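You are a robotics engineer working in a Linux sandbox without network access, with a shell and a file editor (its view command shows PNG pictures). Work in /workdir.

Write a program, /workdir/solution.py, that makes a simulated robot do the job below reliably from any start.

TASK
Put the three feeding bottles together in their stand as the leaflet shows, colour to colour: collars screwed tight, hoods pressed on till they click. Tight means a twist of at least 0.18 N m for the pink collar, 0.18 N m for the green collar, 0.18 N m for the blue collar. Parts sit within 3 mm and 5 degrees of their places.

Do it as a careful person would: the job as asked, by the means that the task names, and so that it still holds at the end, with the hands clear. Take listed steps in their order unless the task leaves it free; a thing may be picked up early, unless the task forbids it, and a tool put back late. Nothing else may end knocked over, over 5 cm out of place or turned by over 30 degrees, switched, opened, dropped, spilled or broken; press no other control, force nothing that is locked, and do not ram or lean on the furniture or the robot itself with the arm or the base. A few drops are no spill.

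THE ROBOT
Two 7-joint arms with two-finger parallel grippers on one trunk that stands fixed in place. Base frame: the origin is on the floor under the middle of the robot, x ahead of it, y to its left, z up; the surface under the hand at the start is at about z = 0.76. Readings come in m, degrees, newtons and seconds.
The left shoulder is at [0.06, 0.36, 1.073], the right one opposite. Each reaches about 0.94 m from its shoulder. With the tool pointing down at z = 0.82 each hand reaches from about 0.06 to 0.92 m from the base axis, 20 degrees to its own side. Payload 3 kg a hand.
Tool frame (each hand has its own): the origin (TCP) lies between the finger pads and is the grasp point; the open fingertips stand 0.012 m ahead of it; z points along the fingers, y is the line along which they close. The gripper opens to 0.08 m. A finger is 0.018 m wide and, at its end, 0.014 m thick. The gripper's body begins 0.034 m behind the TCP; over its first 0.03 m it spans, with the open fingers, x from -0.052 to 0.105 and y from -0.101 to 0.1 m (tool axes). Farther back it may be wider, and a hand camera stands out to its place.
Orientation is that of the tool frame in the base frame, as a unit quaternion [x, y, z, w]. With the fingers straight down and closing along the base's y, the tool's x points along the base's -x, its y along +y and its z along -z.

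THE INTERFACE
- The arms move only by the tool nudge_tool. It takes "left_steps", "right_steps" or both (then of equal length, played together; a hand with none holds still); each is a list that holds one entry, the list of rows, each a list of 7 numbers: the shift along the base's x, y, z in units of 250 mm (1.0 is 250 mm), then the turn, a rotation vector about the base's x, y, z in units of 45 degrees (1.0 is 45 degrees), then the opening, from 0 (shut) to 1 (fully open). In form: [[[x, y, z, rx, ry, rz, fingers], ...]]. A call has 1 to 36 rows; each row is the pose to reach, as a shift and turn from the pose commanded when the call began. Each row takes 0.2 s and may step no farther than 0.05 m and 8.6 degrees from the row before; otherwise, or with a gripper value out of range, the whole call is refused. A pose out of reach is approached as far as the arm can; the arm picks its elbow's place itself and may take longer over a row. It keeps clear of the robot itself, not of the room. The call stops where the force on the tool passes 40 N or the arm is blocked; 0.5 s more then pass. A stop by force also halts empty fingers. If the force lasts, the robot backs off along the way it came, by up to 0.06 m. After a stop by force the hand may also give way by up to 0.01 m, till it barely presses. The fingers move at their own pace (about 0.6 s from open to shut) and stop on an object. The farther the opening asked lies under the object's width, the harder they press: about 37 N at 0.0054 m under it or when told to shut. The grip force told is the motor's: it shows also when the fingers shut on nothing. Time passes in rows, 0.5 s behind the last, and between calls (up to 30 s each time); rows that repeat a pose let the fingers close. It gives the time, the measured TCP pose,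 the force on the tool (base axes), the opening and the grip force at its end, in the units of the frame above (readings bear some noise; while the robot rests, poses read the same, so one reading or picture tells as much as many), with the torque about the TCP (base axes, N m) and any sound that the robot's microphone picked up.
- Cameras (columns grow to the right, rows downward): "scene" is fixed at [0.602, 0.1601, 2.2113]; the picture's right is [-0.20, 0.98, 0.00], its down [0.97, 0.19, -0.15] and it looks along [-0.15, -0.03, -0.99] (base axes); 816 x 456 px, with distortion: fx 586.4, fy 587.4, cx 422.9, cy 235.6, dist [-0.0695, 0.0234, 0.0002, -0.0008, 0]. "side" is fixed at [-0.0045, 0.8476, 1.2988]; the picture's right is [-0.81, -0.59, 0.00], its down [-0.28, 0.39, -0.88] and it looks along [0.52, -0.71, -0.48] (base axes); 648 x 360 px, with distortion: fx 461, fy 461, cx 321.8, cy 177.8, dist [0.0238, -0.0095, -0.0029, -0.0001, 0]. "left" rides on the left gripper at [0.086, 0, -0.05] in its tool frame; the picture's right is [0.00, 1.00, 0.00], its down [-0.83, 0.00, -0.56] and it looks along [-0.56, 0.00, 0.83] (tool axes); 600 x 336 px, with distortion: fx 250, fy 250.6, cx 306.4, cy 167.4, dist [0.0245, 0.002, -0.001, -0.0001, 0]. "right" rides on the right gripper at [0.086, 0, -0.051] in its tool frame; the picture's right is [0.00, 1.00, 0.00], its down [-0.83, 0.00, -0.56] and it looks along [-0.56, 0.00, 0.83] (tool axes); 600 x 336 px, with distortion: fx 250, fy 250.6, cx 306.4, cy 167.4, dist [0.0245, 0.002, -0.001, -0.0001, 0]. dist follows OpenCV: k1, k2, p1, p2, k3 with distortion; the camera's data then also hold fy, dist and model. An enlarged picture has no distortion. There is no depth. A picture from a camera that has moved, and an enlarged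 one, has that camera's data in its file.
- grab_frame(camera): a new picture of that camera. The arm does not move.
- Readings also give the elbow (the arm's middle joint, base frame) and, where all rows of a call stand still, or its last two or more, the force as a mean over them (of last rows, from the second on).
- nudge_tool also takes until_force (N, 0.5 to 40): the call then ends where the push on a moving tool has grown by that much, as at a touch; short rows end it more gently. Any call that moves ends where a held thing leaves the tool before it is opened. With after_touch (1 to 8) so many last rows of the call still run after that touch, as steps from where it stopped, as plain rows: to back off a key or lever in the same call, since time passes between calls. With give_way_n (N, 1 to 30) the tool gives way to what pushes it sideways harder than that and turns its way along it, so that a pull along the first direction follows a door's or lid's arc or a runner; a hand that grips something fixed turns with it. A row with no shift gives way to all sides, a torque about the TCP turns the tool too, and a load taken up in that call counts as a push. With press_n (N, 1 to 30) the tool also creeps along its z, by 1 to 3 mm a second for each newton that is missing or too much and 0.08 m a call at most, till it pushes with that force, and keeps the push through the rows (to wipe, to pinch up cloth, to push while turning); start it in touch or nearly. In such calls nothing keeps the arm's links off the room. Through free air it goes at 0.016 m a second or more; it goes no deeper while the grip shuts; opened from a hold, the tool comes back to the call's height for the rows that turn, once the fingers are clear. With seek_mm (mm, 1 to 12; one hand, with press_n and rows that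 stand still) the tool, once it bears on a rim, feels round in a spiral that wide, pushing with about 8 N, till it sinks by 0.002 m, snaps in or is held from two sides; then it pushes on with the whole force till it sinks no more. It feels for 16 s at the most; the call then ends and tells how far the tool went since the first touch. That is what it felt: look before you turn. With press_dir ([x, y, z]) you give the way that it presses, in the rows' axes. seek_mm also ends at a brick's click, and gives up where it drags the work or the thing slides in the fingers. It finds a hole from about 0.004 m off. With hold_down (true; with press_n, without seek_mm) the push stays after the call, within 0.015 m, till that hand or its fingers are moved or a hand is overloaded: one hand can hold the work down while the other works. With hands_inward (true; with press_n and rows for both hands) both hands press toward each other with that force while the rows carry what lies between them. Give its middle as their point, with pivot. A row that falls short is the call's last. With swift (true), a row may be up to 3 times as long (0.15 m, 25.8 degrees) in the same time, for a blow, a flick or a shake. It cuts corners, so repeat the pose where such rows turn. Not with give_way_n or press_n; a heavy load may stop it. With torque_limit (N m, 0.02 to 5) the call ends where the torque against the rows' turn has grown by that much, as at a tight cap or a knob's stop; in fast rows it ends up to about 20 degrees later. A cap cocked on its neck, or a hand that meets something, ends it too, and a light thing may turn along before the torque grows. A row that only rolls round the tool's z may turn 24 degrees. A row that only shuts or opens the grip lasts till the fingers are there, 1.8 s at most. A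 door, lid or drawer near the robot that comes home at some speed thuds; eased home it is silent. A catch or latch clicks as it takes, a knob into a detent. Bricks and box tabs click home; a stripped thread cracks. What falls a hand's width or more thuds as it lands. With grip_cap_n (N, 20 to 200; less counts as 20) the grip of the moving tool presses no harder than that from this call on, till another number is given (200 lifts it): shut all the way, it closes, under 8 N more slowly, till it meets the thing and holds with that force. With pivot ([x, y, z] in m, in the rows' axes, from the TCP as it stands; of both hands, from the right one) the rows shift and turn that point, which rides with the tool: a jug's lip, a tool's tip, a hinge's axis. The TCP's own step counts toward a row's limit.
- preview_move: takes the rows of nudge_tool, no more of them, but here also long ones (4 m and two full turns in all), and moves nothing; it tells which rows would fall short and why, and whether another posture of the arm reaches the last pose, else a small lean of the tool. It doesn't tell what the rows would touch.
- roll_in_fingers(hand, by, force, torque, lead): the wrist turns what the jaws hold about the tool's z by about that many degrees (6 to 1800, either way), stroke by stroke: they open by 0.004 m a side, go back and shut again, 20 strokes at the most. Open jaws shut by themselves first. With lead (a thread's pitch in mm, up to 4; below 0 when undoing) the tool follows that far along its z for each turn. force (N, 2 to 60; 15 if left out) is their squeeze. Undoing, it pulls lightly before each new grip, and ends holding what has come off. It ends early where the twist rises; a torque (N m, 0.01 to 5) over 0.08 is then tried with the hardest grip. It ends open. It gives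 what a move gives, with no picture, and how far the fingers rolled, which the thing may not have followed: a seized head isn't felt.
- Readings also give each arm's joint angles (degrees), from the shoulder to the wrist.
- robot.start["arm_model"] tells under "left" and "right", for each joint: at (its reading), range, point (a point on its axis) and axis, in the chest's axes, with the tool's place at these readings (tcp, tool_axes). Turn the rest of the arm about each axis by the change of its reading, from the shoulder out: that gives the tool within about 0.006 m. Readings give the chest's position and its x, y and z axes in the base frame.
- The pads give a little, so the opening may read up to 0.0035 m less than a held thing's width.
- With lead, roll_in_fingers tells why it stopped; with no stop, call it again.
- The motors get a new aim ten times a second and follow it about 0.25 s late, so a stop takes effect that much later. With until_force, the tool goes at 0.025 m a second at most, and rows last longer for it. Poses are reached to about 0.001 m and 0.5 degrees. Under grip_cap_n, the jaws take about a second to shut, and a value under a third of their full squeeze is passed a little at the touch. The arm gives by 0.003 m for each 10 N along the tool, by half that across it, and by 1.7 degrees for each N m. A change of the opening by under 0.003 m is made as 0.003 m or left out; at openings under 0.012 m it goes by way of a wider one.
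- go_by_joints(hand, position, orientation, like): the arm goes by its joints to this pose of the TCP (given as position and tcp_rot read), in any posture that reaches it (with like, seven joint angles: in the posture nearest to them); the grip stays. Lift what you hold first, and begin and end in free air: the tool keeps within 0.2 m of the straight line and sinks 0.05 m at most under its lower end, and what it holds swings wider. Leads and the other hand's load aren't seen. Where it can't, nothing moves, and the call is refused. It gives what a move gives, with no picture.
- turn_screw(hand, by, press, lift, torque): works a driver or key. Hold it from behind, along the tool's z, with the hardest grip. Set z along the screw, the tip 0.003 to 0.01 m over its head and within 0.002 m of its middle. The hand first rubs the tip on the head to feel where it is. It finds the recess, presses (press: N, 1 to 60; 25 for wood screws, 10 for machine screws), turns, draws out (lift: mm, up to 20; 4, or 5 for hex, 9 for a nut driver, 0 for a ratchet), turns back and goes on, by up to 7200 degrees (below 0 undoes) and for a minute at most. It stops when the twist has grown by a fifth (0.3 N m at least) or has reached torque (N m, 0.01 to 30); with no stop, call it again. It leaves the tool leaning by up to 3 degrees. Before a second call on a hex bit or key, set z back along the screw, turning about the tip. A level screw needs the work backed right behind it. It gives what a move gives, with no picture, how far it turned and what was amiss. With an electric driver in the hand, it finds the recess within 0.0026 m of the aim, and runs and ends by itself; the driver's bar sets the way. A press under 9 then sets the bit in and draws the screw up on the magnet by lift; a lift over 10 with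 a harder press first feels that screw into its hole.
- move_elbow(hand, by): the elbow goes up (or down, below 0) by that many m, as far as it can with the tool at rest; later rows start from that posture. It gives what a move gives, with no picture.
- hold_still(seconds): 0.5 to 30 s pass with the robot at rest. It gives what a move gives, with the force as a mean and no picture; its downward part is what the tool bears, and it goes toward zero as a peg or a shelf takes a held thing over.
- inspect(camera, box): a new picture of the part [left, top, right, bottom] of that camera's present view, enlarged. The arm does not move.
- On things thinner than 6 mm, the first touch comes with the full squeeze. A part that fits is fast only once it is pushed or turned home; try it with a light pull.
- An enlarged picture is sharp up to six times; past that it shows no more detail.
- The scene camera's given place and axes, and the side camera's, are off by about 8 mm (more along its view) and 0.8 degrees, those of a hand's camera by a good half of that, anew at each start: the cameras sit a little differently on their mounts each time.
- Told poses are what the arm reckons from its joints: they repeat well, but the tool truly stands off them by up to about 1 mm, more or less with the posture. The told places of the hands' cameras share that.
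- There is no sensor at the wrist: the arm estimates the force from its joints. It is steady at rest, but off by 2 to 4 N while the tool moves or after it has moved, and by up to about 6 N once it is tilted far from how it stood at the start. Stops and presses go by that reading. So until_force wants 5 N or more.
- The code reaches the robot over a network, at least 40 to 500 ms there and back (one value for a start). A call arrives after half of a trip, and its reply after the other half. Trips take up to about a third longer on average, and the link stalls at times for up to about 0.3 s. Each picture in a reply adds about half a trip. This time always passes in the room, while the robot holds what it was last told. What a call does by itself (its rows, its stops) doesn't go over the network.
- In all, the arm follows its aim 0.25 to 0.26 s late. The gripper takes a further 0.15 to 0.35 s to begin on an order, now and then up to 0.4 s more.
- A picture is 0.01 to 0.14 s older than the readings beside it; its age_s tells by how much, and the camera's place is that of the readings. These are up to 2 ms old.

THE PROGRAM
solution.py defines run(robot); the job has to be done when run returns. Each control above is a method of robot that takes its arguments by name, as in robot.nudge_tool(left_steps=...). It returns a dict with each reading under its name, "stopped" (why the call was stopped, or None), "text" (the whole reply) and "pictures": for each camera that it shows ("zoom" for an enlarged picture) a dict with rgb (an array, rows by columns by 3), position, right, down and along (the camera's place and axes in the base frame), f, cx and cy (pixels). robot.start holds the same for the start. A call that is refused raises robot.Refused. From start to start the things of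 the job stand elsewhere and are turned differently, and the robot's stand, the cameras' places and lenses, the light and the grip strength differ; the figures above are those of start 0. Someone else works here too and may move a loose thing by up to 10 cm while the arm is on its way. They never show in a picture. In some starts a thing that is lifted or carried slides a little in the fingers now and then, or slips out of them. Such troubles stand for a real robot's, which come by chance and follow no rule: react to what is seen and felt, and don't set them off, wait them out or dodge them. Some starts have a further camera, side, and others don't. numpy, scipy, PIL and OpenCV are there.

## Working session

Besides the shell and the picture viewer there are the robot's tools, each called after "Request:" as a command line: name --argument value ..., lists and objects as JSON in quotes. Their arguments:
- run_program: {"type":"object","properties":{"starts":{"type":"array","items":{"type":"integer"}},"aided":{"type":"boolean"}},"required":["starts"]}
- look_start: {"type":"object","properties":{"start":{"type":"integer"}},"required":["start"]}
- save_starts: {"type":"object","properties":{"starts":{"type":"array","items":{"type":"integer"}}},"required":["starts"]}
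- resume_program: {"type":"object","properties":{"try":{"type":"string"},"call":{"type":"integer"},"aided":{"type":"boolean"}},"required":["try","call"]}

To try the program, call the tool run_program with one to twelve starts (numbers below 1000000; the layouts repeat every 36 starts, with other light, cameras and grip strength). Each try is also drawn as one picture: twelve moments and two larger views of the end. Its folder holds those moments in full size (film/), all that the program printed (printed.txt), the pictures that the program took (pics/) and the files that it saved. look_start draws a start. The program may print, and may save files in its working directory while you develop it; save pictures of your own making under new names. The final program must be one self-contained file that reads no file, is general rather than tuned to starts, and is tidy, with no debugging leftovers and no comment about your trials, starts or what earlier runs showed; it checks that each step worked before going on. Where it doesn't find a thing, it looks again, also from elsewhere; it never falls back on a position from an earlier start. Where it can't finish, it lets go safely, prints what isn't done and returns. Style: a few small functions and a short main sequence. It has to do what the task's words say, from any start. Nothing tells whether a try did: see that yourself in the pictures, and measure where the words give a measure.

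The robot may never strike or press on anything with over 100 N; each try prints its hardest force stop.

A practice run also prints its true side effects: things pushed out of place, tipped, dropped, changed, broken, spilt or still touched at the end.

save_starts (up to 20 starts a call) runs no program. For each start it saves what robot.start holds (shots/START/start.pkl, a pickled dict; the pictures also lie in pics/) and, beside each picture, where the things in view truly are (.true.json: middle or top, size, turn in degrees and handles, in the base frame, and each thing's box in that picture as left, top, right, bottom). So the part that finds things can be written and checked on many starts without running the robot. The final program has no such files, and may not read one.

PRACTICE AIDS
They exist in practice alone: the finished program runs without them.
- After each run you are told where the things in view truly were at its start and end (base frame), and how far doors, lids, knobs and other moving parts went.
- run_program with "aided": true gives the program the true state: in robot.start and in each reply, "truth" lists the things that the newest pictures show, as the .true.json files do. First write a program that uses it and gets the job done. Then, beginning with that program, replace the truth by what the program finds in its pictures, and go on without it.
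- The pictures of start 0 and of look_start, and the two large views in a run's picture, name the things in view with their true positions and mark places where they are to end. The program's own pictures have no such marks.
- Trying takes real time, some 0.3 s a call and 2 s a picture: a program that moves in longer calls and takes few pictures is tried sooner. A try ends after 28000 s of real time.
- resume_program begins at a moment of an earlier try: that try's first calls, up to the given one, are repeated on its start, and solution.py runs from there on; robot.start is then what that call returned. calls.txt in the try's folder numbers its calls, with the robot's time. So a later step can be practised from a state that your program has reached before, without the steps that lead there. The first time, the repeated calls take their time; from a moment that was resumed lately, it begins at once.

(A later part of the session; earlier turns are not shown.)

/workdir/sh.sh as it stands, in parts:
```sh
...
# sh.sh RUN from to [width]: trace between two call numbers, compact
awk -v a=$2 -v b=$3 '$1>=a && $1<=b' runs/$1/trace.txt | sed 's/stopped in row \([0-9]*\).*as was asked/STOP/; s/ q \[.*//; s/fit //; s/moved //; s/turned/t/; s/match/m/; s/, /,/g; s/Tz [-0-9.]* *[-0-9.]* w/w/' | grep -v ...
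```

```bash
cd /workdir; cat src/c_view.py src/d_find.py; cat mk.sh build.sh ctx.sh fk.sh dev_log.py
```

```text
TABLE_MIDDLE = np.dstack([*np.mgrid[0.36:0.6:0.004, -0.35:0.6:0.004], np.full((60, 238), TABLE)])


def chroma(rgb):
    logs = np.log(cv2.GaussianBlur(rgb.astype(np.float32), (0, 0), 0.9) + 6)
    return logs[..., [0, 2]] - logs[..., 1:2]


def wood_chroma(rgb, pixels):
    """Colour of the table top, the commonest among the pixels that are not overexposed; all other colours are judged against it."""
    values = sample(np.dstack([chroma(rgb), np.float32(rgb.max(2))]), pixels, (np.nan,) * 3).reshape(-1, 3)
    values = values[values[:, 2] <= max(246, np.nanpercentile(values[:, 2], 20)), :2]
    wood = values[KDTree(values).query_ball_point(values[::20], 0.04, return_length=True).argmax() * 20]
    for _ in range(3):
        wood = values[np.linalg.norm(values - wood, axis=1) < 0.04].mean(0)
    return wood


def tints(rgb, wood):
    """For each colour a picture that is about 1 or more where it shows and 0 elsewhere."""
    red, blue = np.moveaxis(chroma(rgb) - wood, -1, 0)
    warm, pale = 0.86 * red + 0.5 * blue, 0.86 * blue - 0.5 * red
    wedges = {"pink": (warm - 0.04, 1.5 * (0.48 - pale), 3 * pale + 0.1),
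              "green": (-warm - 0.05, 1.5 * (0.5 - pale), 3 * pale + 0.15),
              "blue": (pale - 0.29, 2.5 * (0.17 - warm), 2 * warm + 1.1),
              "purple": (warm - 0.08, 1.5 * (pale - 0.33)),
              "amber": (-1.4 * pale - 0.04, warm + 0.45),
              "white": (1.1 * pale - 0.04, 2 * (0.5 - pale), 0.4 - 2 * np.abs(warm)),
              "wood": (0.4 - 2.5 * np.hypot(warm, pale),)}
    return {name: np.maximum(0, np.minimum.reduce(wedge)) / np.float32(0.2) for name, wedge in wedges.items()}


def sample(image, pixels, outside=0.0):
    return cv2.remap(image, np.float32(pixels), None, cv2.INTER_LINEAR, borderMode=cv2.BORDER_CONSTANT, borderValue=outside)


def paint(image, corners, value):
    cv2.fillConvexPoly(image, cv2.convexHull(np.int32(np.clip(corners, -8000, 8000) * 8)), value, shift=3)


class View:
    """A picture of a hand's camera; mount is that camera's error (shift and turn along its own axes)."""

    def __init__(self, picture, wood, mount):
        self.told = np.array(picture["position"]), np.array([picture[k] for k in ("right", "down", "along")]).T
        self.f, self.centre = picture["f"], np.array([picture["cx"], picture["cy"]])
        self.remount(mount)
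        self.wood = wood_chroma(picture["rgb"], self.project(TABLE_MIDDLE)) if wood is None else wood
        self.hues = np.float32(picture["rgb"] - 0.75 * picture["rgb"].mean(2, keepdims=True))
        self.tints = tints(picture["rgb"], self.wood)
        self.clear = np.ones(picture["rgb"].shape[:2], np.float32)

    def remount(self, mount):
        eye, axes = self.told
        self.eye, self.axes = eye + axes @ mount[:3], axes @ turn(mount[3:])

    def project(self, points):
        local = (points - self.eye) @ self.axes
        return self.centre + self.f * local[..., :2] / np.maximum(local[..., 2:], 0.01)

    def hiding(self, pieces):
        """The view with all that these pieces cover marked as unseen."""
        view, clear = copy.copy(self), np.ones_like(self.clear)
        for piece in pieces:
            paint(clear, self.project(piece), 0)
        view.clear = self.clear * cv2.erode(clear, np.ones((9, 9)))
        return view

    def within(self, place, frame):
        """The whole view, in a frame at this pose."""
        view = copy.copy(self)
        view.eye, view.axes, view.clear = (self.eye - place) @ frame, frame.T @ self.axes, np.ones_like(self.clear)
        return view

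    def outline(self, thing):
        """Points on the thing's outline (base frame) and the outward normals there (in the picture)."""
        points, normals, hulls = [], [], []
        for piece in thing.pieces():
            hull = cv2.convexHull(np.float32(self.project(piece)), returnPoints=False).ravel()
            corners = piece[np.append(hull, hull[0])]
            sides = np.diff(self.project(corners), axis=0)
            lengths = np.linalg.norm(sides, axis=1) + 1e-9
            outward = sides[:, ::-1] * [1, -1] / lengths[:, None]
            stops = np.arange(0, lengths.sum(), max(2.0, lengths.sum() / 150))
            side, part = np.divmod(np.interp(stops, np.append(0, lengths.cumsum()), np.arange(len(corners))) * 0.999999, 1)
            side = side.astype(int)
            points.append(corners[side] + part[:, None] * (corners[side + 1] - corners[side]))
            normals.append(outward[side])
            hulls.append((outward, (outward * self.project(corners[1:])).sum(1)))
        points, normals = np.vstack(points), np.vstack(normals)
        beside = self.project(points) + 0.2 * normals
        free = np.all([(beside @ outward.T > bounds).any(1) for outward, bounds in hulls], 0)
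        return points[free], normals[free]

    def edges(self, thing, reach):
        """For the outline's points in view: the pixels to the edge that shows (nan if none), and how a shift changes that."""
        points, normals = self.outline(thing)
        pixels, normals = self.project(points)[:, None], normals[:, None]
        steps = np.arange(-reach - 3, reach + 2.1, 0.5)[:, None]
        tint = sample(self.tints[thing.colour], pixels + steps * normals, np.nan)
        drop = np.nan_to_num(tint[:, :-6] - tint[:, 6:])
        best = np.nan_to_num(np.minimum(drop, 1.5) - tint[:, 6:] - 0.4 * (steps[3:-3, 0] / reach) ** 2, nan=-9).argmax(1)
        across = steps[3 + best, None] + np.arange(-2.5, 4.1, 0.5)[:, None]
        colours = sample(self.hues, pixels + across * normals)
        colours = colours - colours[:, -2:].mean(1, keepdims=True)
        inner = colours[:, :2].mean(1, keepdims=True)
        cover = np.clip((colours * inner).sum(2) / ((inner ** 2).sum(2) + 1), 0, 1)
        gaps = np.where(drop[np.arange(len(best)), best] > 0.25, across[:, 0, 0] - 0.25 + 0.5 * cover.sum(1), np.nan)
        local = (points - self.eye) @ self.axes
        pulls = np.c_[normals[:, 0], -(normals[:, 0] * local[:, :2]).sum(1) / local[:, 2]] * self.f / local[:, 2:] @ self.axes.T
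        seen = sample(self.clear, pixels + [[-3], [3]] * normals).min(1) > 0.99
        return points[seen], gaps[seen], pulls[seen]


SLIDES = (0.01, 0.01, 0, 0, 0, 0.1)
FLOATS = (0.01, 0.01, 0.005, 0.1, 0.1, 0.1)
SWINGS = (0.005, 0.001, 0.005, 0, 0.1, 0)
SHIFTS = (0.005, 0.001, 0.005, 0, 0, 0)
SINKS = (0, 0.001, 0.005, 0, 0, 0)
MOUNT = (0.004, 0.004, 0.008, 0.008, 0.008, 0.008)


def fit(things, views, freedom=SLIDES, reach=0.008, mount=None):
    """Moves things as one body till their outlines lie on the edges seen; given a camera's mount, refines that as well."""
    spread = np.append(freedom, np.zeros(6) if mount is None else MOUNT)
    for span in np.geomspace(reach, 0.0015, 5):
        pivot, rows, misses, scales = things[0].middle(), [], [], []
        for view, thing in itertools.product(views, things):
            detail = view.f / np.linalg.norm(thing.middle() - view.eye)
            points, gaps, pulls = view.edges(thing, max(2, round(span * detail)))
            rows.append(np.c_[pulls, np.cross(points - pivot, pulls), -pulls @ view.axes, -np.cross(points - view.eye, pulls) @ view.axes])
            misses.append(gaps)
            scales.append(np.full(len(gaps), max(0.7, span * detail / 4)))
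        rows, misses, scales = np.vstack(rows) * spread, np.nan_to_num(np.concatenate(misses), nan=1e3), np.concatenate(scales)
        step, known = np.zeros(12), np.append(np.zeros(6), np.zeros(6) if mount is None else mount / MOUNT)
        for width in (8, 6, 4, 3, 3):
            weights = np.maximum(0, 1 - ((misses - rows @ step) / (width * scales)) ** 2) ** 2 / (3 * scales) ** 2
            step = np.linalg.solve(rows.T * weights @ rows + np.eye(12), rows.T @ (weights * misses) - known)
        left, step = misses - rows @ step, step * spread
        things = [thing.moved(step[:3], turn(step[3:6]), pivot) for thing in things]
        if mount is not None:
            mount += step[6:]
            for view in views:
                view.remount(mount)
    match = (np.abs(left) < 2 * scales).sum() / max(len(left), 30)
    return [replace(thing, match=match) for thing in things]
CELL = 0.004
CORNER = np.array([0.05, -0.7])
GRID = CORNER + CELL * np.moveaxis(np.mgrid[:270, :390], 0, -1)


def overhead(views, colour, z):
    """Map of how surely the views show a colour at height z."""
    total, count = 0, 0.3
    for view in views:
        pixels = view.project(np.dstack([GRID, np.full(GRID.shape[:2], z)]))
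        total = total + sample(np.minimum(view.tints[colour], 1) * view.clear, pixels)
        count = count + sample(view.clear, pixels)
    return total / count


def footprint(thing, shape, corner):
    mask = np.zeros(shape, np.float32)
    for piece in thing.pieces():
        paint(mask, (piece[:, 1::-1] - corner[::-1]) / CELL, 1)
    return mask


def likeness(seen, thing):
    """Map of how well the thing's footprint, shifted there from the origin, fits a colour map."""
    half = int(np.abs(np.vstack(thing.pieces())[:, :2]).max() / CELL) + 6
    inside = footprint(thing, (2 * half + 1,) * 2, np.full(2, -half * CELL))
    around = cv2.dilate(inside, np.ones((9, 9))) - cv2.dilate(inside, np.ones((3, 3)))
    return cv2.filter2D(seen, -1, inside / inside.sum() - 0.6 * around / around.sum(), borderType=cv2.BORDER_CONSTANT)


def find_stand(views):
    """The three rings, in a row on their white plate."""
    maps = {colour: likeness(overhead(views, colour, TABLE + 0.025), Thing("ring", colour, np.zeros(3), np.eye(3))) for colour in COLOURS}
    white, guesses = overhead(views, "white", TABLE + 0.01), []
    for yaw in range(0, 180, 4):
        frame, offsets = turn(np.radians(yaw) * UP), np.outer((-1, 0, 1), 0.086 * heading(yaw))
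        plate = likeness(white, Thing("stand", "white", np.zeros(3), frame))
        for order in itertools.permutations(COLOURS):
            score = plate + 2 * np.minimum.reduce([np.roll(maps[c], -np.int32(np.round(o[:2] / CELL)), (0, 1)) for c, o in zip(order, offsets)])
            middle = np.append(GRID.reshape(-1, 2)[score.argmax()], TABLE)
            guesses.append((score.max(), [Thing("ring", c, middle + o, frame) for c, o in zip(order, offsets)]))
    guesses.sort(key=lambda guess: -guess[0])
    found = []
    while guesses and len(found) < 3:
        found.append(fit(guesses[0][1], views, reach=0.015))
        guesses = [guess for guess in guesses if np.linalg.norm(guess[1][1].place - guesses[0][1][1].place) > 0.03]
    return max(found, key=lambda rings: rings[0].match)


def find_table(views):
    """Lowest and highest corner of the table top, which stands in a corner of the room."""
    wood = overhead(views, "wood", TABLE) > 0.4
    back = np.flatnonzero(wood.sum(1) * CELL > 0.25).max()
    right = np.flatnonzero(wood[back - 80:back].mean(0) > 0.4).min()
    x, y = GRID[back, right]
    return np.array([x - 0.55, y]), np.array([x, y + 1.1])


def resting(kind, colour, leans, yaws, floor=TABLE):
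    """The thing with its middle over the origin and lying on a floor, in each of these attitudes (degrees)."""
    things = [Thing(kind, colour, np.zeros(3), Rotation.from_euler("ZY", angles, degrees=True).as_matrix())
              for angles in itertools.product(yaws, leans)]
    return [replace(t, place=np.append(-t.middle()[:2], floor - np.vstack(t.pieces())[:, 2].min())) for t in things]


def find(views, attitudes, allowed, freedom=SLIDES, tries=6, height=None):
    """Fits of a thing at the likeliest allowed places, either way round; the best first."""
    seen = overhead(views, attitudes[0].colour, height or attitudes[0].middle()[2])
    scores = np.array([likeness(seen, attitude) for attitude in attitudes])
    peaks, found = scores.max(0) * allowed, []
    for _ in range(tries):
        if peaks.max() > 0.12:
            row, column = np.unravel_index(peaks.argmax(), peaks.shape)
            best = scores[:, row, column].argmax()
            for k in {best, (best + len(attitudes) // 2) % len(attitudes)} if attitudes[0].colour in COLOURS else {best}:
                found += fit([replace(attitudes[k], place=attitudes[k].place + np.append(GRID[row, column], 0))], views, freedom, 0.014)
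            cv2.circle(peaks, (int(column), int(row)), 8, 0, -1)
    return sorted(found, key=lambda thing: -thing.match)


def overlap(one, other):
    """The share of the smaller of two things' footprints that lies in the larger."""
    masks = [footprint(thing, GRID.shape[:2], CORNER) for thing in (one, other)]
    return (masks[0] * masks[1]).sum() / max(1, min(mask.sum() for mask in masks))
#!/bin/sh
# mk.sh [RUN CALL]: dev build; with RUN CALL resumes there and runs dev_stop.py
./build.sh lib.py
if [ -n "$1" ]; then (cat lib.py dev_log.py; python3 resume.py $1 $2; cat dev_resume.py dev_stop.py) > solution.py; else cat lib.py dev_log.py > solution.py; fi
python3 -c "import solution"
#!/bin/sh
# concatenates src/*.py into $1
python3 - "$1" <<'PY'
import glob,sys
open(sys.argv[1],'w').write('\n\n\n'.join(open(f).read().strip('\n') for f in sorted(glob.glob('/workdir/src/*.py')))+'\n')
PY
ctx () 
{ 
    grep -n "$2" runs/${R:-034}_start$1/trace.txt | sed -n "${5:-1}p" | cut -d: -f1 | { 
        read n;
        sed -n "$((n-$3)),$((n+$4))p" runs/${R:-034}_start$1/trace.txt | sed 's/stopped in row \([0-9]*\).*as was asked/STOP/; s/; the commanded.* q/ q/; s/, /,/g; s/  */ /g' | cut -c1-190
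    }
}
#!/bin/sh
# fk.sh layouts... (T=1 for tightening only)
export OMP_NUM_THREADS=1 OPENBLAS_NUM_THREADS=1
printf '%s\n' "$@" | xargs -P2 -n3 python3 fake.py 2>&1 | sed "s/'work', //; s/, 'travel'//; s/'//g"


import pickle, time, traceback, sys
LOG, TRACE, STATE = [], [], {}
def _plain(x):
    if isinstance(x, Thing): return dict(vars(x))
    return x
def _state(b):
    return dict(table=b.table, fixtures=[_plain(t) for t in b.fixtures], loose=[_plain(t) for t in b.loose], stacks={c: [_plain(t) for t in s] for c, s in b.stacks.items()},
                mounts=[a.mount.copy() for a in b.arms], woods=[a.wood for a in b.arms], loads=[_plain(a.load) for a in b.arms], swings=[a.swings for a in b.arms], openings=[a.opening for a in b.arms])
def say(*a):
    b = STATE["bench"]; TRACE.append("%4d %6.1f " % (STATE.get("calls", 0), b.arms[0].readings["clock"]) + " ".join(str(np.round(x, 4).tolist()) if isinstance(x, (np.ndarray, float)) else str(x) for x in a))
_init = Bench.__init__
def init(self, robot):
    _init(self, robot); STATE["bench"] = self
Bench.__init__ = init
_look = Arm.look
def look(self, *things):
    v = _look(self, *things); STATE["calls"] = STATE.get("calls", 0) + 1
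    LOG.append(dict(side=self.side, pose=self.pose(), q=self.posture(), width=self.width(), load=_plain(self.load), state=_state(STATE["bench"]), call=STATE["calls"],
                    things=[_plain(t) for t in things], who=sys._getframe(1).f_code.co_name, truth=STATE.pop("truth", None)))
    say("look", len(LOG) - 1, self.side, LOG[-1]["who"]); return v
Arm.look = look
_order = Arm.order
def order(self, control, **kw):
    try:
        return _order(self, control, **kw)
    except self.robot.Refused as e:
        say("REFUSED", str(e)[:100], kw.get("position"), np.round(kw.get("like", 0)).tolist()); STATE["calls"] = STATE.get("calls", 0) - 1
        raise
    finally:
        r = self.readings; STATE["calls"] = STATE.get("calls", 0) + 1
        STATE.setdefault("states", {})[STATE["calls"]] = pickle.dumps(_state(STATE["bench"]))
        f = sys._getframe(1)
        while f.f_code.co_name in ("nudge", "glide", "swing", "travel", "<genexpr>", "slide"): f = f.f_back
        say(" ", self.side[0], f.f_code.co_name, {k: v for k, v in kw.items() if k in ("press_n", "seek_mm", "torque_limit")} or "", self.read("position"), "F", self.read("contact_force"), "Tz", float(self.read("wrist_torque")[2]), float(STATE["bench"].other(self).read("wrist_torque")[2]) if "press_n" in kw else "", "w", self.width(),
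            (r["stopped"] or "")[:90], *[l[:150] for l in r["text"].split("\n") if "heard" in l or "seek" in l or "short" in l], "q", self.read("joint angles").round().astype(int).tolist())
Arm.order = order
_fit = fit
def fit(things, views, freedom=SLIDES, reach=0.008, mount=None):
    out = _fit(things, views, freedom, reach, mount); who = sys._getframe(1).f_code.co_name
    if who not in ("find", "find_stand"):
        say("   fit", who, things[0], "moved", ((out[0].middle() - things[0].middle()) * 1000).round(1), "turned %.1f" % np.degrees(np.arccos(np.clip(out[0].frame[:, 2] @ things[0].frame[:, 2], -1, 1))), "match %.2f" % out[0].match, out[0].middle())
    return out
def _traced(fn):
    def inner(*a, **k):
        say("==", fn.__name__, *[str(x) if not isinstance(x, (Pose, Arm)) else ("cost %.1f open %.3f" % (x.cost, x.opening) if isinstance(x, Pose) else x.side) for x in a if isinstance(x, (str, Thing, Arm, Pose))])
        try: return fn(*a, **k)
        except Trouble as t:
            if not getattr(t, "told", 0): say("!!", t); t.told = 1
            raise
    inner.__name__ = fn.__name__
    return inner
for _n in ("pick", "lay_down", "add", "run_down", "recover", "make_room", "line_up", "lower", "verify", "tighten", "hold_bottle", "straighten", "snap"): globals()[_n] = _traced(globals()[_n])
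STEPS = {n: partial(add, *f.args) if isinstance(f, partial) else globals()[f.__name__] for n, f in STEPS.items()}
def restore(b, s):
    T = lambda d: d and Thing(**{k: np.array(v) if isinstance(v, list) else v for k, v in d.items()})
    b.table = tuple(np.array(x) for x in s["table"]); b.fixtures = [T(d) for d in s["fixtures"]]; b.loose = [T(d) for d in s["loose"]]; b.stacks = {c: [T(d) for d in v] for c, v in s["stacks"].items()}
    for a, m, w, l, o in zip(b.arms, s["mounts"], s["woods"], s["loads"], s["openings"]): a.mount, a.wood, a.load, a.opening = np.array(m), np.float32(w), T(l), o
    for a, l in zip(b.arms, s.get('swings', (0, 0))): a.swings = l
_run = run
def run(robot):
    t0 = time.time()
    try:
        globals().get("dev_run", _run)(robot)
    except Exception:
        print(traceback.format_exc()[-400:])
    finally:
        b = STATE["bench"]
        pickle.dump(dict(log=LOG, things=[_plain(t) for t in b.things()], table=b.table, mounts=[a.mount for a in b.arms], states=STATE.get("states")), open("log.pkl", "wb"))
        open("trace.txt", "w").write("\n".join(TRACE) + "\n")
        print("real", round(time.time() - t0), "sim", b.arms[0].readings["clock"])
```

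```bash
cd /workdir; cat t30.py; cat replay.py | head -80; ls runs | tail -14; grep -n "!!" runs/034_start6[25]/trace.txt | cut -c1-150
```

```text
# zoom on the odd loose parts after a survey: t30.py cols START:lookidx:kind ...
from t16 import *
ims=[]
for a in sys.argv[2:]:
    s,i,kind=a.split(':'); run=os.environ.get('R','030')+'_start'+s; i=int(i)
    v,=views_of(run,[i]); L=pickle.load(open(f'runs/{run}/log.pkl','rb')); c=L['log'][i]['call']
    nxt=[int(l.split()[0]) for l in open(f'runs/{run}/trace.txt') if '!!' in l and int(l.split()[0])>=c][0]
    S=L['states']; b=bench_call(run,min(k for k in S if k>nxt))
    t=max([t for t in b.loose if t.kind==kind],key=lambda t:t.lean())
    print(s,t,t.middle().round(3),round(t.lean()),round(azimuth(t.frame[:,2])),round(t.match,2),'stand',b.rings()[1].place.round(3),round(azimuth(b.rings()[1].frame[:,0])))
    k=4; u=v.project(t.middle()); half=np.array([75,50])
    M=np.array([[k,0,k*(half[0]-u[0])],[0,k,k*(half[1]-u[1])]]); im=cv2.warpAffine(v.im,M,(600,400),flags=cv2.INTER_CUBIC)
    for p in (v.project(v.outline(t)[0])-u+half)*k:
        if 0<=p[0]<599 and 0<=p[1]<399: im[int(p[1]):int(p[1])+2,int(p[0]):int(p[0])+2]=(255,0,0)
    cv2.putText(im,a,(5,15),0,.55,(255,255,255),2); ims.append(im)
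sheet(ims,int(sys.argv[1]))
from lib import *
import pic, truth, pickle, glob, time, sys, os, re
from PIL import Image
def overlay(view, things, scale=1):
    im = cv2.resize(view.im, None, fx=scale, fy=scale, interpolation=cv2.INTER_CUBIC)
    for t in things:
        p, n = view.outline(t)
        for u in (view.project(p)+.5)*scale-.5:
            if 0<=u[0]<im.shape[1]-1 and 0<=u[1]<im.shape[0]-1: im[int(round(u[1])), int(round(u[0]))] = (255,0,0)
    return im
def load(d, mounts=None, upto=None):
    d = 'runs/'+d; L = pickle.load(open(d+'/log.pkl','rb')); V=[]; wood={}
    for f,e in zip(sorted(glob.glob(d+'/pics/*zoom.png'), key=lambda f:int(os.path.basename(f).split('_')[0])), L['log'][:upto]):
        c = pic.load(f); h=e['side']; p,R=e['pose']; wood.setdefault(h, wood_chroma(c['rgb']))
        v = View(c, wood[h], np.zeros(6) if mounts is None else L['mounts'][h=='right'])
        v=v.hiding([x@R.T+p for x in hand_shape(e['width'])[:2]+(Thing(**e['load']).pieces() if e['load'] else [])])
        v.h=h; v.im=c['rgb']; v.e=e; v.name=os.path.basename(f)[:-9]; V.append(v)
    return V, L
def sheet(ims, cols, out='v/a.png'):
    ims = list(ims); ims += [np.zeros_like(ims[0])]*(-len(ims)%cols)
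    Image.fromarray(np.vstack([np.hstack(ims[k:k+cols]) for k in range(0,len(ims),cols)])).save(out)
def true_things(s, T=None):
    out=[]
    for t in (T or truth.things(s%36)):
        n=t['name']; c=np.array(t['centre'])
        if n=='vent tube' or n=='bottle stand' or 'leaflet' in n: continue
        kind=n.split()[-1]; col='amber' if kind=='teat' else n.split()[0]
        out.append(Thing(kind,col,np.array([c[0],c[1],TABLE]),np.eye(3)))
    return out
def crop(v, t, half=40, scale=4, tint=False, reach=3):
    c=np.int32(v.project(t.middle())); pad=200
    src = v.im if not tint else np.repeat(np.uint8(np.clip(v.tints[t.colour]*100,0,255))[...,None],3,2)
    im=cv2.copyMakeBorder(src,pad,pad,pad,pad,cv2.BORDER_CONSTANT)
    c=np.clip(c,-pad+half,np.array(v.rgb.shape[1::-1])+pad-half-1)
    im=cv2.resize(im[c[1]+pad-half:c[1]+pad+half,c[0]+pad-half:c[0]+pad+half],None,fx=scale,fy=scale,interpolation=cv2.INTER_CUBIC)
    p,n=v.outline(t)
    def dot(u,col):
        u=(u-c+half+.5)*scale-.5
        if 0<=u[0]<im.shape[1]-1 and 0<=u[1]<im.shape[0]-1: im[int(u[1]):int(u[1])+2,int(u[0]):int(u[0])+2]=col
    for u in v.project(p): dot(u,(255,0,0))
    pts,gaps,_=v.edges(t,reach)
    for q,g in zip(pts,gaps):
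        k=np.argmin(np.linalg.norm(p-q,axis=1))
        if np.isfinite(g): dot(v.project(q)+g*n[k],(255,255,0))
    return im
def edgeplot(v, things, scale=2, reach=6):
    im=cv2.resize(v.im,None,fx=scale,fy=scale,interpolation=cv2.INTER_CUBIC)
    def dot(u,col):
        u=(u+.5)*scale-.5
        if 0<=u[0]<im.shape[1]-1 and 0<=u[1]<im.shape[0]-1: im[int(u[1]):int(u[1])+2,int(u[0]):int(u[0])+2]=col
    for t in things:
        p,n=v.outline(t)
        for u in v.project(p): dot(u,(255,0,0))
        pts,gaps,_=v.edges(t,reach)
        for q,g in zip(pts,gaps):
            k=np.argmin(np.linalg.norm(p-q,axis=1))
            if np.isfinite(g): dot(v.project(q)+g*n[k],(255,255,0))
    return im
def things_of(e):
    s=e['state']; T=[Thing(**t) for t in s['fixtures']+s['loose']+sum(s['stacks'].values(),[])]
    rings=[t for t in T if t.kind=='ring']
    return T+[replace(r,kind='stand',colour='white') for r in rings[1:2]]
def same(v, f=600, size=(300,400), c=(150,60)):
    M=np.array([[f/v.f,0,c[0]-f/v.f*v.centre[0]],[0,f/v.f,c[1]-f/v.f*v.centre[1]]])
    return cv2.warpAffine(v.im,M,size,flags=cv2.INTER_CUBIC)
class _Fake:
    class Refused(Exception): pass
    def __init__(s,n): s.start=truth.start(n%36)
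def bench_at(run, i):
    """bench as at look i of a run (other arm: its last logged posture or lookout)"""
    L=pickle.load(open(f'runs/{run}/log.pkl','rb')); e=L['log'][i]; s=e['state']; b=Bench(_Fake(int(run.split('start')[1])))
    T=lambda d: d and Thing(**d)
    b.table=s['table']; b.fixtures=[T(d) for d in s['fixtures']]; b.loose=[T(d) for d in s['loose']]; b.stacks={c:[T(d) for d in v] for c,v in s['stacks'].items()}
    for a,m,w,l in zip(b.arms,s['mounts'],s['woods'],s['loads']):
        a.mount,a.wood,a.load=m,w,T(l)
        if a.side==e['side']: put(a,e['q'])
        else: put(a,b.lookout(a,LOOKOUTS[a.side][0]).posture)
    return b
def put(a,q):
    _,_,p,R=a.chain.forward(np.array(q)[None]); a.readings[a.side+'_joint angles']=np.degrees(q); a.readings[a.side+'_position']=p[0]; a.readings[a.side+'_tcp_rot']=Rotation.from_matrix(R[0]).as_quat()
032_start51
033_start51
034_start60
034_start61
034_start62
034_start63
034_start64
034_start65
034_start66
034_start67
034_start68
034_start69
034_start70
034_start71
runs/034_start62/trace.txt:437: 302  544.9 !! the green collar slipped out of the fingers
runs/034_start62/trace.txt:457: 316  565.8 !! no hand can get at the green collar
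runs/034_start62/trace.txt:482: 335  599.2 !! no hand can get at the green collar
runs/034_start62/trace.txt:508: 355  633.6 !! no hand can get at the green collar
runs/034_start62/trace.txt:534: 375  668.5 !! no hand can get at the green collar
runs/034_start62/trace.txt:560: 395  704.0 !! no hand can get at the green collar
runs/034_start62/trace.txt:604: 429  766.6 !! the pink collar slipped out of the fingers
runs/034_start62/trace.txt:637: 452  803.8 !! no collar for the pink bottle is to be seen
runs/034_start62/trace.txt:667: 472  839.5 !! no collar for the pink bottle is to be seen
runs/034_start62/trace.txt:697: 492  872.1 !! no collar for the pink bottle is to be seen
runs/034_start62/trace.txt:727: 512  903.7 !! no collar for the pink bottle is to be seen
runs/034_start62/trace.txt:757: 532  937.4 !! no collar for the pink bottle is to be seen
runs/034_start65/trace.txt:174: 113  202.8 !! the tube slipped out of the fingers
runs/034_start65/trace.txt:495: 321  564.6 !! the blue collar slipped out of the fingers
runs/034_start65/trace.txt:515: 335  582.6 !! no hand can get at the blue collar
runs/034_start65/trace.txt:540: 354  617.2 !! no hand can get at the blue collar
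runs/034_start65/trace.txt:566: 374  654.0 !! no hand can get at the blue collar
runs/034_start65/trace.txt:592: 394  692.0 !! no hand can get at the blue collar
runs/034_start65/trace.txt:618: 414  727.9 !! no hand can get at the blue collar
runs/034_start65/trace.txt:690: 468  818.5 !! the pink collar slipped out of the fingers
runs/034_start65/trace.txt:887: 645 1136.7 !! stopped in row 1 (left hand): the force on the tool passed its limit at 40 N (the readings are from afte
```

```bash
cd /workdir; . ./ctx.sh; ctx 62 "!! the green collar slipped" 16 22; ctx 65 "!! the blue collar slipped" 14 22
```

```text
 290 521.2 look 69 right pick
 290 521.2 fit pick green collar moved [0.2,1.7,0.0] turned 0.0 match 0.96 [0.5987,-0.2603,0.7697]
 290 521.2 fit pick green collar moved [0.1,0.1,0.0] turned 0.0 match 0.93 [0.5988,-0.2601,0.7697]
 291 522.6 r pick [0.5982,-0.2607,0.8251] F [0.6,-0.7,0.7] Tz -0.02 w 0.064 q [12,24,-1,128,1,29,-21]
 292 525.3 r pick [0.599,-0.2599,0.784] F [1.1,0.7,0.2] Tz 0.03 w 0.064 q [12,30,-1,126,1,25,-20]
 293 527.2 r jaws [0.5989,-0.2593,0.784] F [1.3,0.1,0.5] Tz -0.05 w 0.0467 q [12,30,-1,126,1,24,-20]
 294 528.5 r rise [0.5985,-0.2592,0.8138] F [0.5,0.9,-0.7] Tz -0.17 w 0.0467 q [12,25,-1,127,1,28,-20]
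 294 528.5 == line_up right green
 295 531.9 r carry [0.4755,-0.1835,0.8146] F [1.4,-0.6,-0.1] Tz -0.14 w 0.0467 q [22,15,1,146,-1,19,-6]
 296 533.8 r carry [0.517,-0.0912,0.8133] F [1.2,0.5,0.1] Tz -0.07 w 0.0467 q [28,23,2,131,-2,26,2]
 297 535.1 r rise [0.5174,-0.091,0.854] F [1.1,-0.5,-0.5] Tz 0.02 w 0.0467 q [28,18,3,131,-2,31,2]
 298 538.3 r carry [0.4591,0.0943,0.8543] F [0.6,-0.2,0.5] Tz -0.05 w 0.0467 q [42,27,7,115,-5,37,22]
 299 540.0 r carry [0.5229,0.1204,0.8539] F [1.4,0.6,-0.4] Tz -0.1 w 0.0467 q [41,36,6,100,-5,44,19]
 300 541.7 r rise [0.523,0.1204,0.9288] F [1.7,-0.7,-0.3] Tz -0.1 w 0.0458 q [40,30,7,99,-4,52,19]
 301 543.4 r carry [0.5841,0.1466,0.9291] F [1.0,0.4,0.8] Tz -0.23 w 0.0458 q [40,41,6,80,-5,60,16]
 302 544.9 r rise [0.5836,0.147,0.9852] F [0.5,-1.1,0.9] Tz -0.16 w 0.0368 stopped in row 4 (right hand): the held thing left the tool q [39,38,6,77,-4,66,16]
 302 544.9 !! the green collar slipped out of the fingers
 302 544.9 == recover
 303 546.6 r jaws [0.5836,0.1471,0.9853] F [0.6,-1.0,0.8] Tz -0.17 w 0.055 q [39,38,6,77,-4,66,16]
 304 547.9 r back_off [0.5841,0.1469,1.0252] F [0.0,-0.4,0.3] Tz -0.06 w 0.055 q [39,36,7,73,-4,71,16]
 305 549.8 r rise [0.5839,0.1471,1.1255] F [0.9,-0.2,-0.1] Tz -0.08 w 0.055 q [40,36,7,58,-4,86,16]
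 306 552.9 r park [0.3794,-0.3105,1.1697] F [0.7,-0.1,-1.0] Tz -0.1 w 0.055 q [8,-36,0,137,2,90,8]
 307 555.8 l go [0.5198,0.2017,1.17] F [-1.4,0.2,-0.1] Tz 0.24 w 0.0461 q [17,-7,1,111,3,86,17]
 308 555.8 look 70 left overview
 309 559.0 l go [0.3705,0.5003,1.17] F [-0.3,-0.3,-0.1] Tz 0.31 w 0.0461 q [-22,-34,0,135,-4,88,-21]
 310 559.0 look 71 left overview
 311 561.3 r go [0.5197,-0.1999,1.1695] F [1.7,-0.7,-0.3] Tz 0.0 w 0.055 q [18,-7,0,111,3,86,17]
 312 561.3 look 72 right overview
 313 563.3 r go [0.3598,-0.0199,1.1704] F [1.2,-1.7,-0.5] Tz 0.0 w 0.055 q [44,-15,2,119,7,83,44]
 314 563.3 look 73 right overview
 315 565.8 r go [0.3796,-0.3103,1.1699] F [1.5,-0.7,-0.6] Tz 0.1 w 0.055 q [8,-36,0,136,2,90,8]
 316 565.8 look 74 right overview
 316 565.8 fit seen_top nipple moved [-0.3,-0.1,0.0] turned 0.0 match 0.58 [0.6223,0.0859,0.9096]
 316 565.8 fit seen_top teat moved [0.5,1.4,0.0] turned 0.0 match 0.80 [0.6374,0.1721,0.9041]
 316 565.8 fit seen_top teat moved [-1.7,-1.0,0.0] turned 0.0 match 0.75 [0.6495,0.2545,0.9041]
 316 565.8 == add collar green
 316 565.8 !! no hand can get at the green collar
 316 565.8 == recover
 317 573.9 l go [0.5202,0.1992,1.1701] F [-0.4,0.8,-0.5] Tz 0.35 w 0.0461 q [17,-7,1,110,3,86,18]
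 311 549.9 r jaws [0.4033,0.0471,0.9841] F [0.7,0.8,-1.5] Tz 0.05 w 0.0638 q [47,4,3,128,0,49,18]
 312 552.2 r pick [0.4031,0.0469,0.8394] F [0.1,0.1,0.0] Tz -0.02 w 0.0638 q [50,20,0,131,0,28,17]
 313 552.2 look 81 right pick
 313 552.2 fit pick blue collar moved [-0.3,0.1,0.0] turned 0.0 match 1.00 [0.403,0.0469,0.7697]
 313 552.2 fit pick blue collar moved [0.1,0.0,0.0] turned 0.0 match 1.00 [0.403,0.047,0.7697]
 314 553.4 r pick [0.4029,0.0464,0.8246] F [0.3,-0.4,0.8] Tz 0.0 w 0.0638 q [50,22,0,131,-1,27,16]
 315 556.0 r pick [0.4032,0.0472,0.7847] F [0.2,0.7,0.4] Tz -0.04 w 0.0638 q [49,28,1,129,0,23,15]
 316 557.9 r jaws [0.4032,0.0472,0.7847] F [0.1,0.6,0.4] Tz -0.04 w 0.0456 q [49,28,1,130,0,23,15]
 317 559.1 r rise [0.4031,0.0473,0.8146] F [0.2,0.8,-1.8] Tz -0.11 w 0.0456 q [49,24,1,130,0,26,15]
 317 559.1 == line_up right blue
 318 560.5 r carry [0.4199,0.0437,0.8147] F [-0.7,1.6,-0.7] Tz -0.06 w 0.0456 q [48,24,1,129,0,27,14]
 319 561.7 r rise [0.4195,0.0444,0.8553] F [0.0,1.0,-0.8] Tz 0.0 w 0.0456 q [47,19,1,129,0,32,14]
 320 562.9 r carry [0.4429,0.0403,0.8551] F [0.2,0.6,-0.4] Tz -0.14 w 0.0456 q [46,21,1,126,0,33,12]
 321 564.6 r rise [0.4432,0.0398,0.9293] F [0.9,-0.3,-0.5] Tz 0.0 w 0.0357 stopped in row 5 (right hand): the held thing left the tool q [45,12,1,126,0,42,12]
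 321 564.6 !! the blue collar slipped out of the fingers
 321 564.6 == recover
 322 566.2 r jaws [0.4429,0.0399,0.9297] F [0.8,-0.2,-0.6] Tz 0.02 w 0.0536 q [45,12,1,126,0,42,12]
 323 567.4 r back_off [0.4433,0.0402,0.9689] F [0.4,0.8,-0.3] Tz 0.02 w 0.0536 q [45,8,1,124,0,48,12]
 324 569.3 r rise [0.4432,0.0394,1.069] F [0.2,0.5,-1.2] Tz -0.04 w 0.0536 q [44,1,2,117,0,62,12]
 325 571.2 r park [0.3797,-0.3103,1.1702] F [0.0,1.8,0.2] Tz 0.0 w 0.0536 q [8,-36,0,137,1,89,8]
 326 573.4 l go [0.5202,0.1994,1.1702] F [1.6,-0.4,-0.9] Tz -0.06 w 0.054 q [17,-7,1,111,3,86,18]
 327 573.4 look 82 left overview
 328 576.4 l go [0.371,0.4994,1.1702] F [2.1,-1.9,0.7] Tz 0.01 w 0.054 q [-22,-34,0,135,-4,88,-22]
 329 576.4 look 83 left overview
 330 578.4 r go [0.5201,-0.1996,1.1697] F [-0.6,0.1,0.9] Tz 0.02 w 0.0536 q [18,-7,0,111,3,86,17]
 331 578.4 look 84 right overview
 332 580.4 r go [0.3593,-0.0196,1.1703] F [0.6,0.9,-0.1] Tz 0.09 w 0.0536 q [44,-15,2,119,8,83,44]
 333 580.4 look 85 right overview
 334 582.6 r go [0.3796,-0.3098,1.1699] F [0.8,0.6,-0.4] Tz 0.01 w 0.0536 q [8,-36,0,137,1,90,8]
 335 582.6 look 86 right overview
 335 582.6 fit seen_top teat moved [-0.1,-0.6,0.0] turned 0.0 match 0.83 [0.5274,0.0245,0.9041]
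 335 582.6 fit seen_top teat moved [-0.2,2.0,0.0] turned 0.0 match 0.89 [0.5263,0.1131,0.9041]
 335 582.6 fit seen_top teat moved [1.3,-0.2,0.0] turned 0.0 match 0.76 [0.5268,0.1968,0.9041]
 335 582.6 == add collar blue
 335 582.6 !! no hand can get at the blue collar
 335 582.6 == recover
 336 590.9 l go [0.5193,0.2011,1.1703] F [0.9,-1.4,0.3] Tz -0.11 w 0.054 q [18,-8,0,111,3,86,17]
```

```bash
cd /workdir; R=034 python3 t30.py 2 62:75:collar 65:87:collar
```

```text
62 green collar [0.574 0.151 0.77 ] 180 3 0.6 stand [0.637 0.171 0.76 ] 80
65 blue collar [ 0.463 -0.01   0.77 ] 180 1 0.7 stand [0.527 0.111 0.76 ] 91
```

View /workdir/v/a.png

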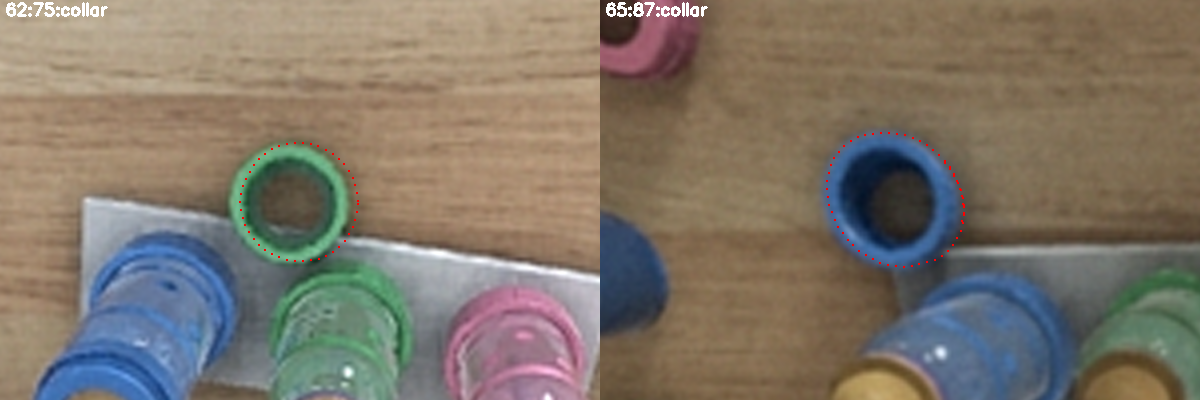

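```bash
cd /workdir; for f in runs/02[5-9]_start*/trace.txt runs/034_start*/trace.txt; do grep -B2 "slipped out" $f | grep -v "^--" | sed "s/stopped in row \([0-9]*\).*tool/LEFT \1/; s/ F \[[^]]*\]//; s/Tz [-0-9.]*//; s/q \[.*//" | cut -c1-110 | tr '\n' '|' | sed "s/fingers|/fingers\n/g; s/  */ /g" | sed "s/^/$(echo $f | cut -d/ -f2) /"; done | cut -c1-260
```

```text
029_start37  377 596.5 r jaws [0.559, 0.1818, 0.892] w 0.0469 | 378 597.6 r press {'press_n': 20, 'torque_limit': 1.0} [0.5613, 0.1826, 0.8913] -0.02 w 0.0 LEFT 3; the c| 378 597.6 !! the part slipped out of the fingers
029_start38  328 580.9 fit slip tube moved [-3.6, -2.2, -4.6] turned 0.7 match 0.11 [-0.0036, -0.0022, 0.0464]| 329 582.0 l rise [0.6644, 0.1598, 0.8317] w 0.0 LEFT 2; the commanded pose is now the | 329 582.0 !! the tube slipped out of the fingers
029_start40  444 759.0 r rise [0.4867, 0.2076, 1.1171] w 0.0195 | 445 761.6 r park [0.4876, -0.1663, 1.1993] w 0.0096 stopped (right hand): the held thing left the tool;| 445 761.6 !! the teat slipped out of the fingers
029_start41  184 316.6 == line_up right blue| 185 322.4 r go [0.5129, 0.0576, 1.0657] w 0.0 stopped (right hand): the held thing left the tool; the c| 185 322.4 !! the blue bottle slipped out of the fingers
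029_start41  340 581.1 == line_up right green| 341 587.7 r go [0.4377, 0.1492, 0.9805] w 0.0 stopped (right hand): the held thing left the tool; the c| 341 587.7 !! the green bottle slipped out of the fingers
029_start42  120 219.8 fit slip tube moved [1.0, 0.5, -2.6] turned 4.5 match 0.88 [0.001, 0.0005, 0.0484]| 121 228.7 l go [0.6249, 0.5243, 0.9852] w 0.0 stopped (left hand): the held thing left the tool; the co| 121 228.7 !! the tube slipped out of the fingers
029_start42  275 518.5 == line_up right pink| 276 520.7 r go [0.4732, -0.0927, 0.9931] w 0.0102 stopped (right hand): the held thing left the tool; t| 276 520.7 !! the teat slipped out of the fingers
029_start44  34 66.7 fit slip blue bottle moved [0.6, 0.3, 1.0] turned 0.9 match 0.67 [0.0006, 0.0003, 0.058]| 35 69.2 l rise [0.4925, 0.2654, 1.073] w 0.0326 LEFT 8; the commanded pose is now the heard: thud | 35 69.2 !! the blue bottle slipped out of the fin
029_start45  139 234.5 l rise [0.5239, 0.0933, 1.0693] w 0.0384 | 140 237.0 l park [0.3928, 0.4827, 1.1651] w 0.0252 stopped (left hand): the held thing left the tool; t| 140 237.0 !! the pink bottle slipped out of the fingers
034_start61  424 815.0 l press {'press_n': 20, 'torque_limit': 1.0} [0.4674, 0.083, 0.9028] 0.08 w 0.045 | 425 816.1 l jaws [0.4646, 0.0842, 0.9062] w 0.0351 LEFT 2; the commanded pose is now the | 425 816.1 !! the part slipped out of the fingers
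034_start61  446 855.5 l press {'press_n': 20, 'torque_limit': 1.0} [0.4681, 0.0832, 0.902] 0.17 w 0.0456 | 447 856.6 l jaws [0.4659, 0.0838, 0.9061] w 0.0276 LEFT 2; the commanded pose is now the | 447 856.6 !! the part slipped out of the fingers
034_start61  477 912.3 r press {'press_n': 20, 'torque_limit': 1.0} [0.4671, 0.0847, 0.901] 0.03 w 0.0462 | 478 913.4 r jaws [0.4659, 0.0837, 0.9057] w 0.0282 LEFT 2; the commanded pose is now the | 478 913.4 !! the part slipped out of the fingers
034_start62  301 543.4 r carry [0.5841, 0.1466, 0.9291] w 0.0458 | 302 544.9 r rise [0.5836, 0.147, 0.9852] w 0.0368 LEFT 4; the commanded pose is now the heard: thud | 302 544.9 !! the green collar slipped out of the fingers
034_start62  428 765.0 l carry [0.5775, -0.005, 0.8535] w 0.0458 | 429 766.6 l rise [0.5773, -0.0047, 0.93] w 0.0368 LEFT 5; the commanded pose is now the heard: thud | 429 766.6 !! the pink collar slipped out of the fingers
034_start64  55 97.2 == line_up left green| 56 100.1 l carry [0.6625, 0.2571, 0.9013] w 0.0084 LEFT 5; the commanded pose is now the | 56 100.1 !! the green bottle slipped out of the fingers
034_start64  417 699.0 r take_collar [0.5806, 0.2044, 0.8985] w 0.0639 | 418 701.0 r jaws [0.5837, 0.2033, 0.9067] w 0.0 LEFT 2; the commanded pose is now the | 418 701.0 !! the part slipped out of the fingers
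034_start65  112 193.6 == lay_down left| 113 202.8 l carry [0.4696, 0.3429, 0.8098] w 0.0023 LEFT 3; the commanded pose is now the | 113 202.8 !! the tube slipped out of the fingers
034_start65  320 562.9 r carry [0.4429, 0.0403, 0.8551] w 0.0456 | 321 564.6 r rise [0.4432, 0.0398, 0.9293] w 0.0357 LEFT 5; the commanded pose is now the heard: thud | 321 564.6 !! the blue collar slipped out of the fingers
034_start65  467 815.6 == line_up right pink| 468 818.5 r carry [0.3922, 0.0395, 0.815] w 0.0357 LEFT 8; the commanded pose is now the | 468 818.5 !! the pink collar slipped out of the fingers
```

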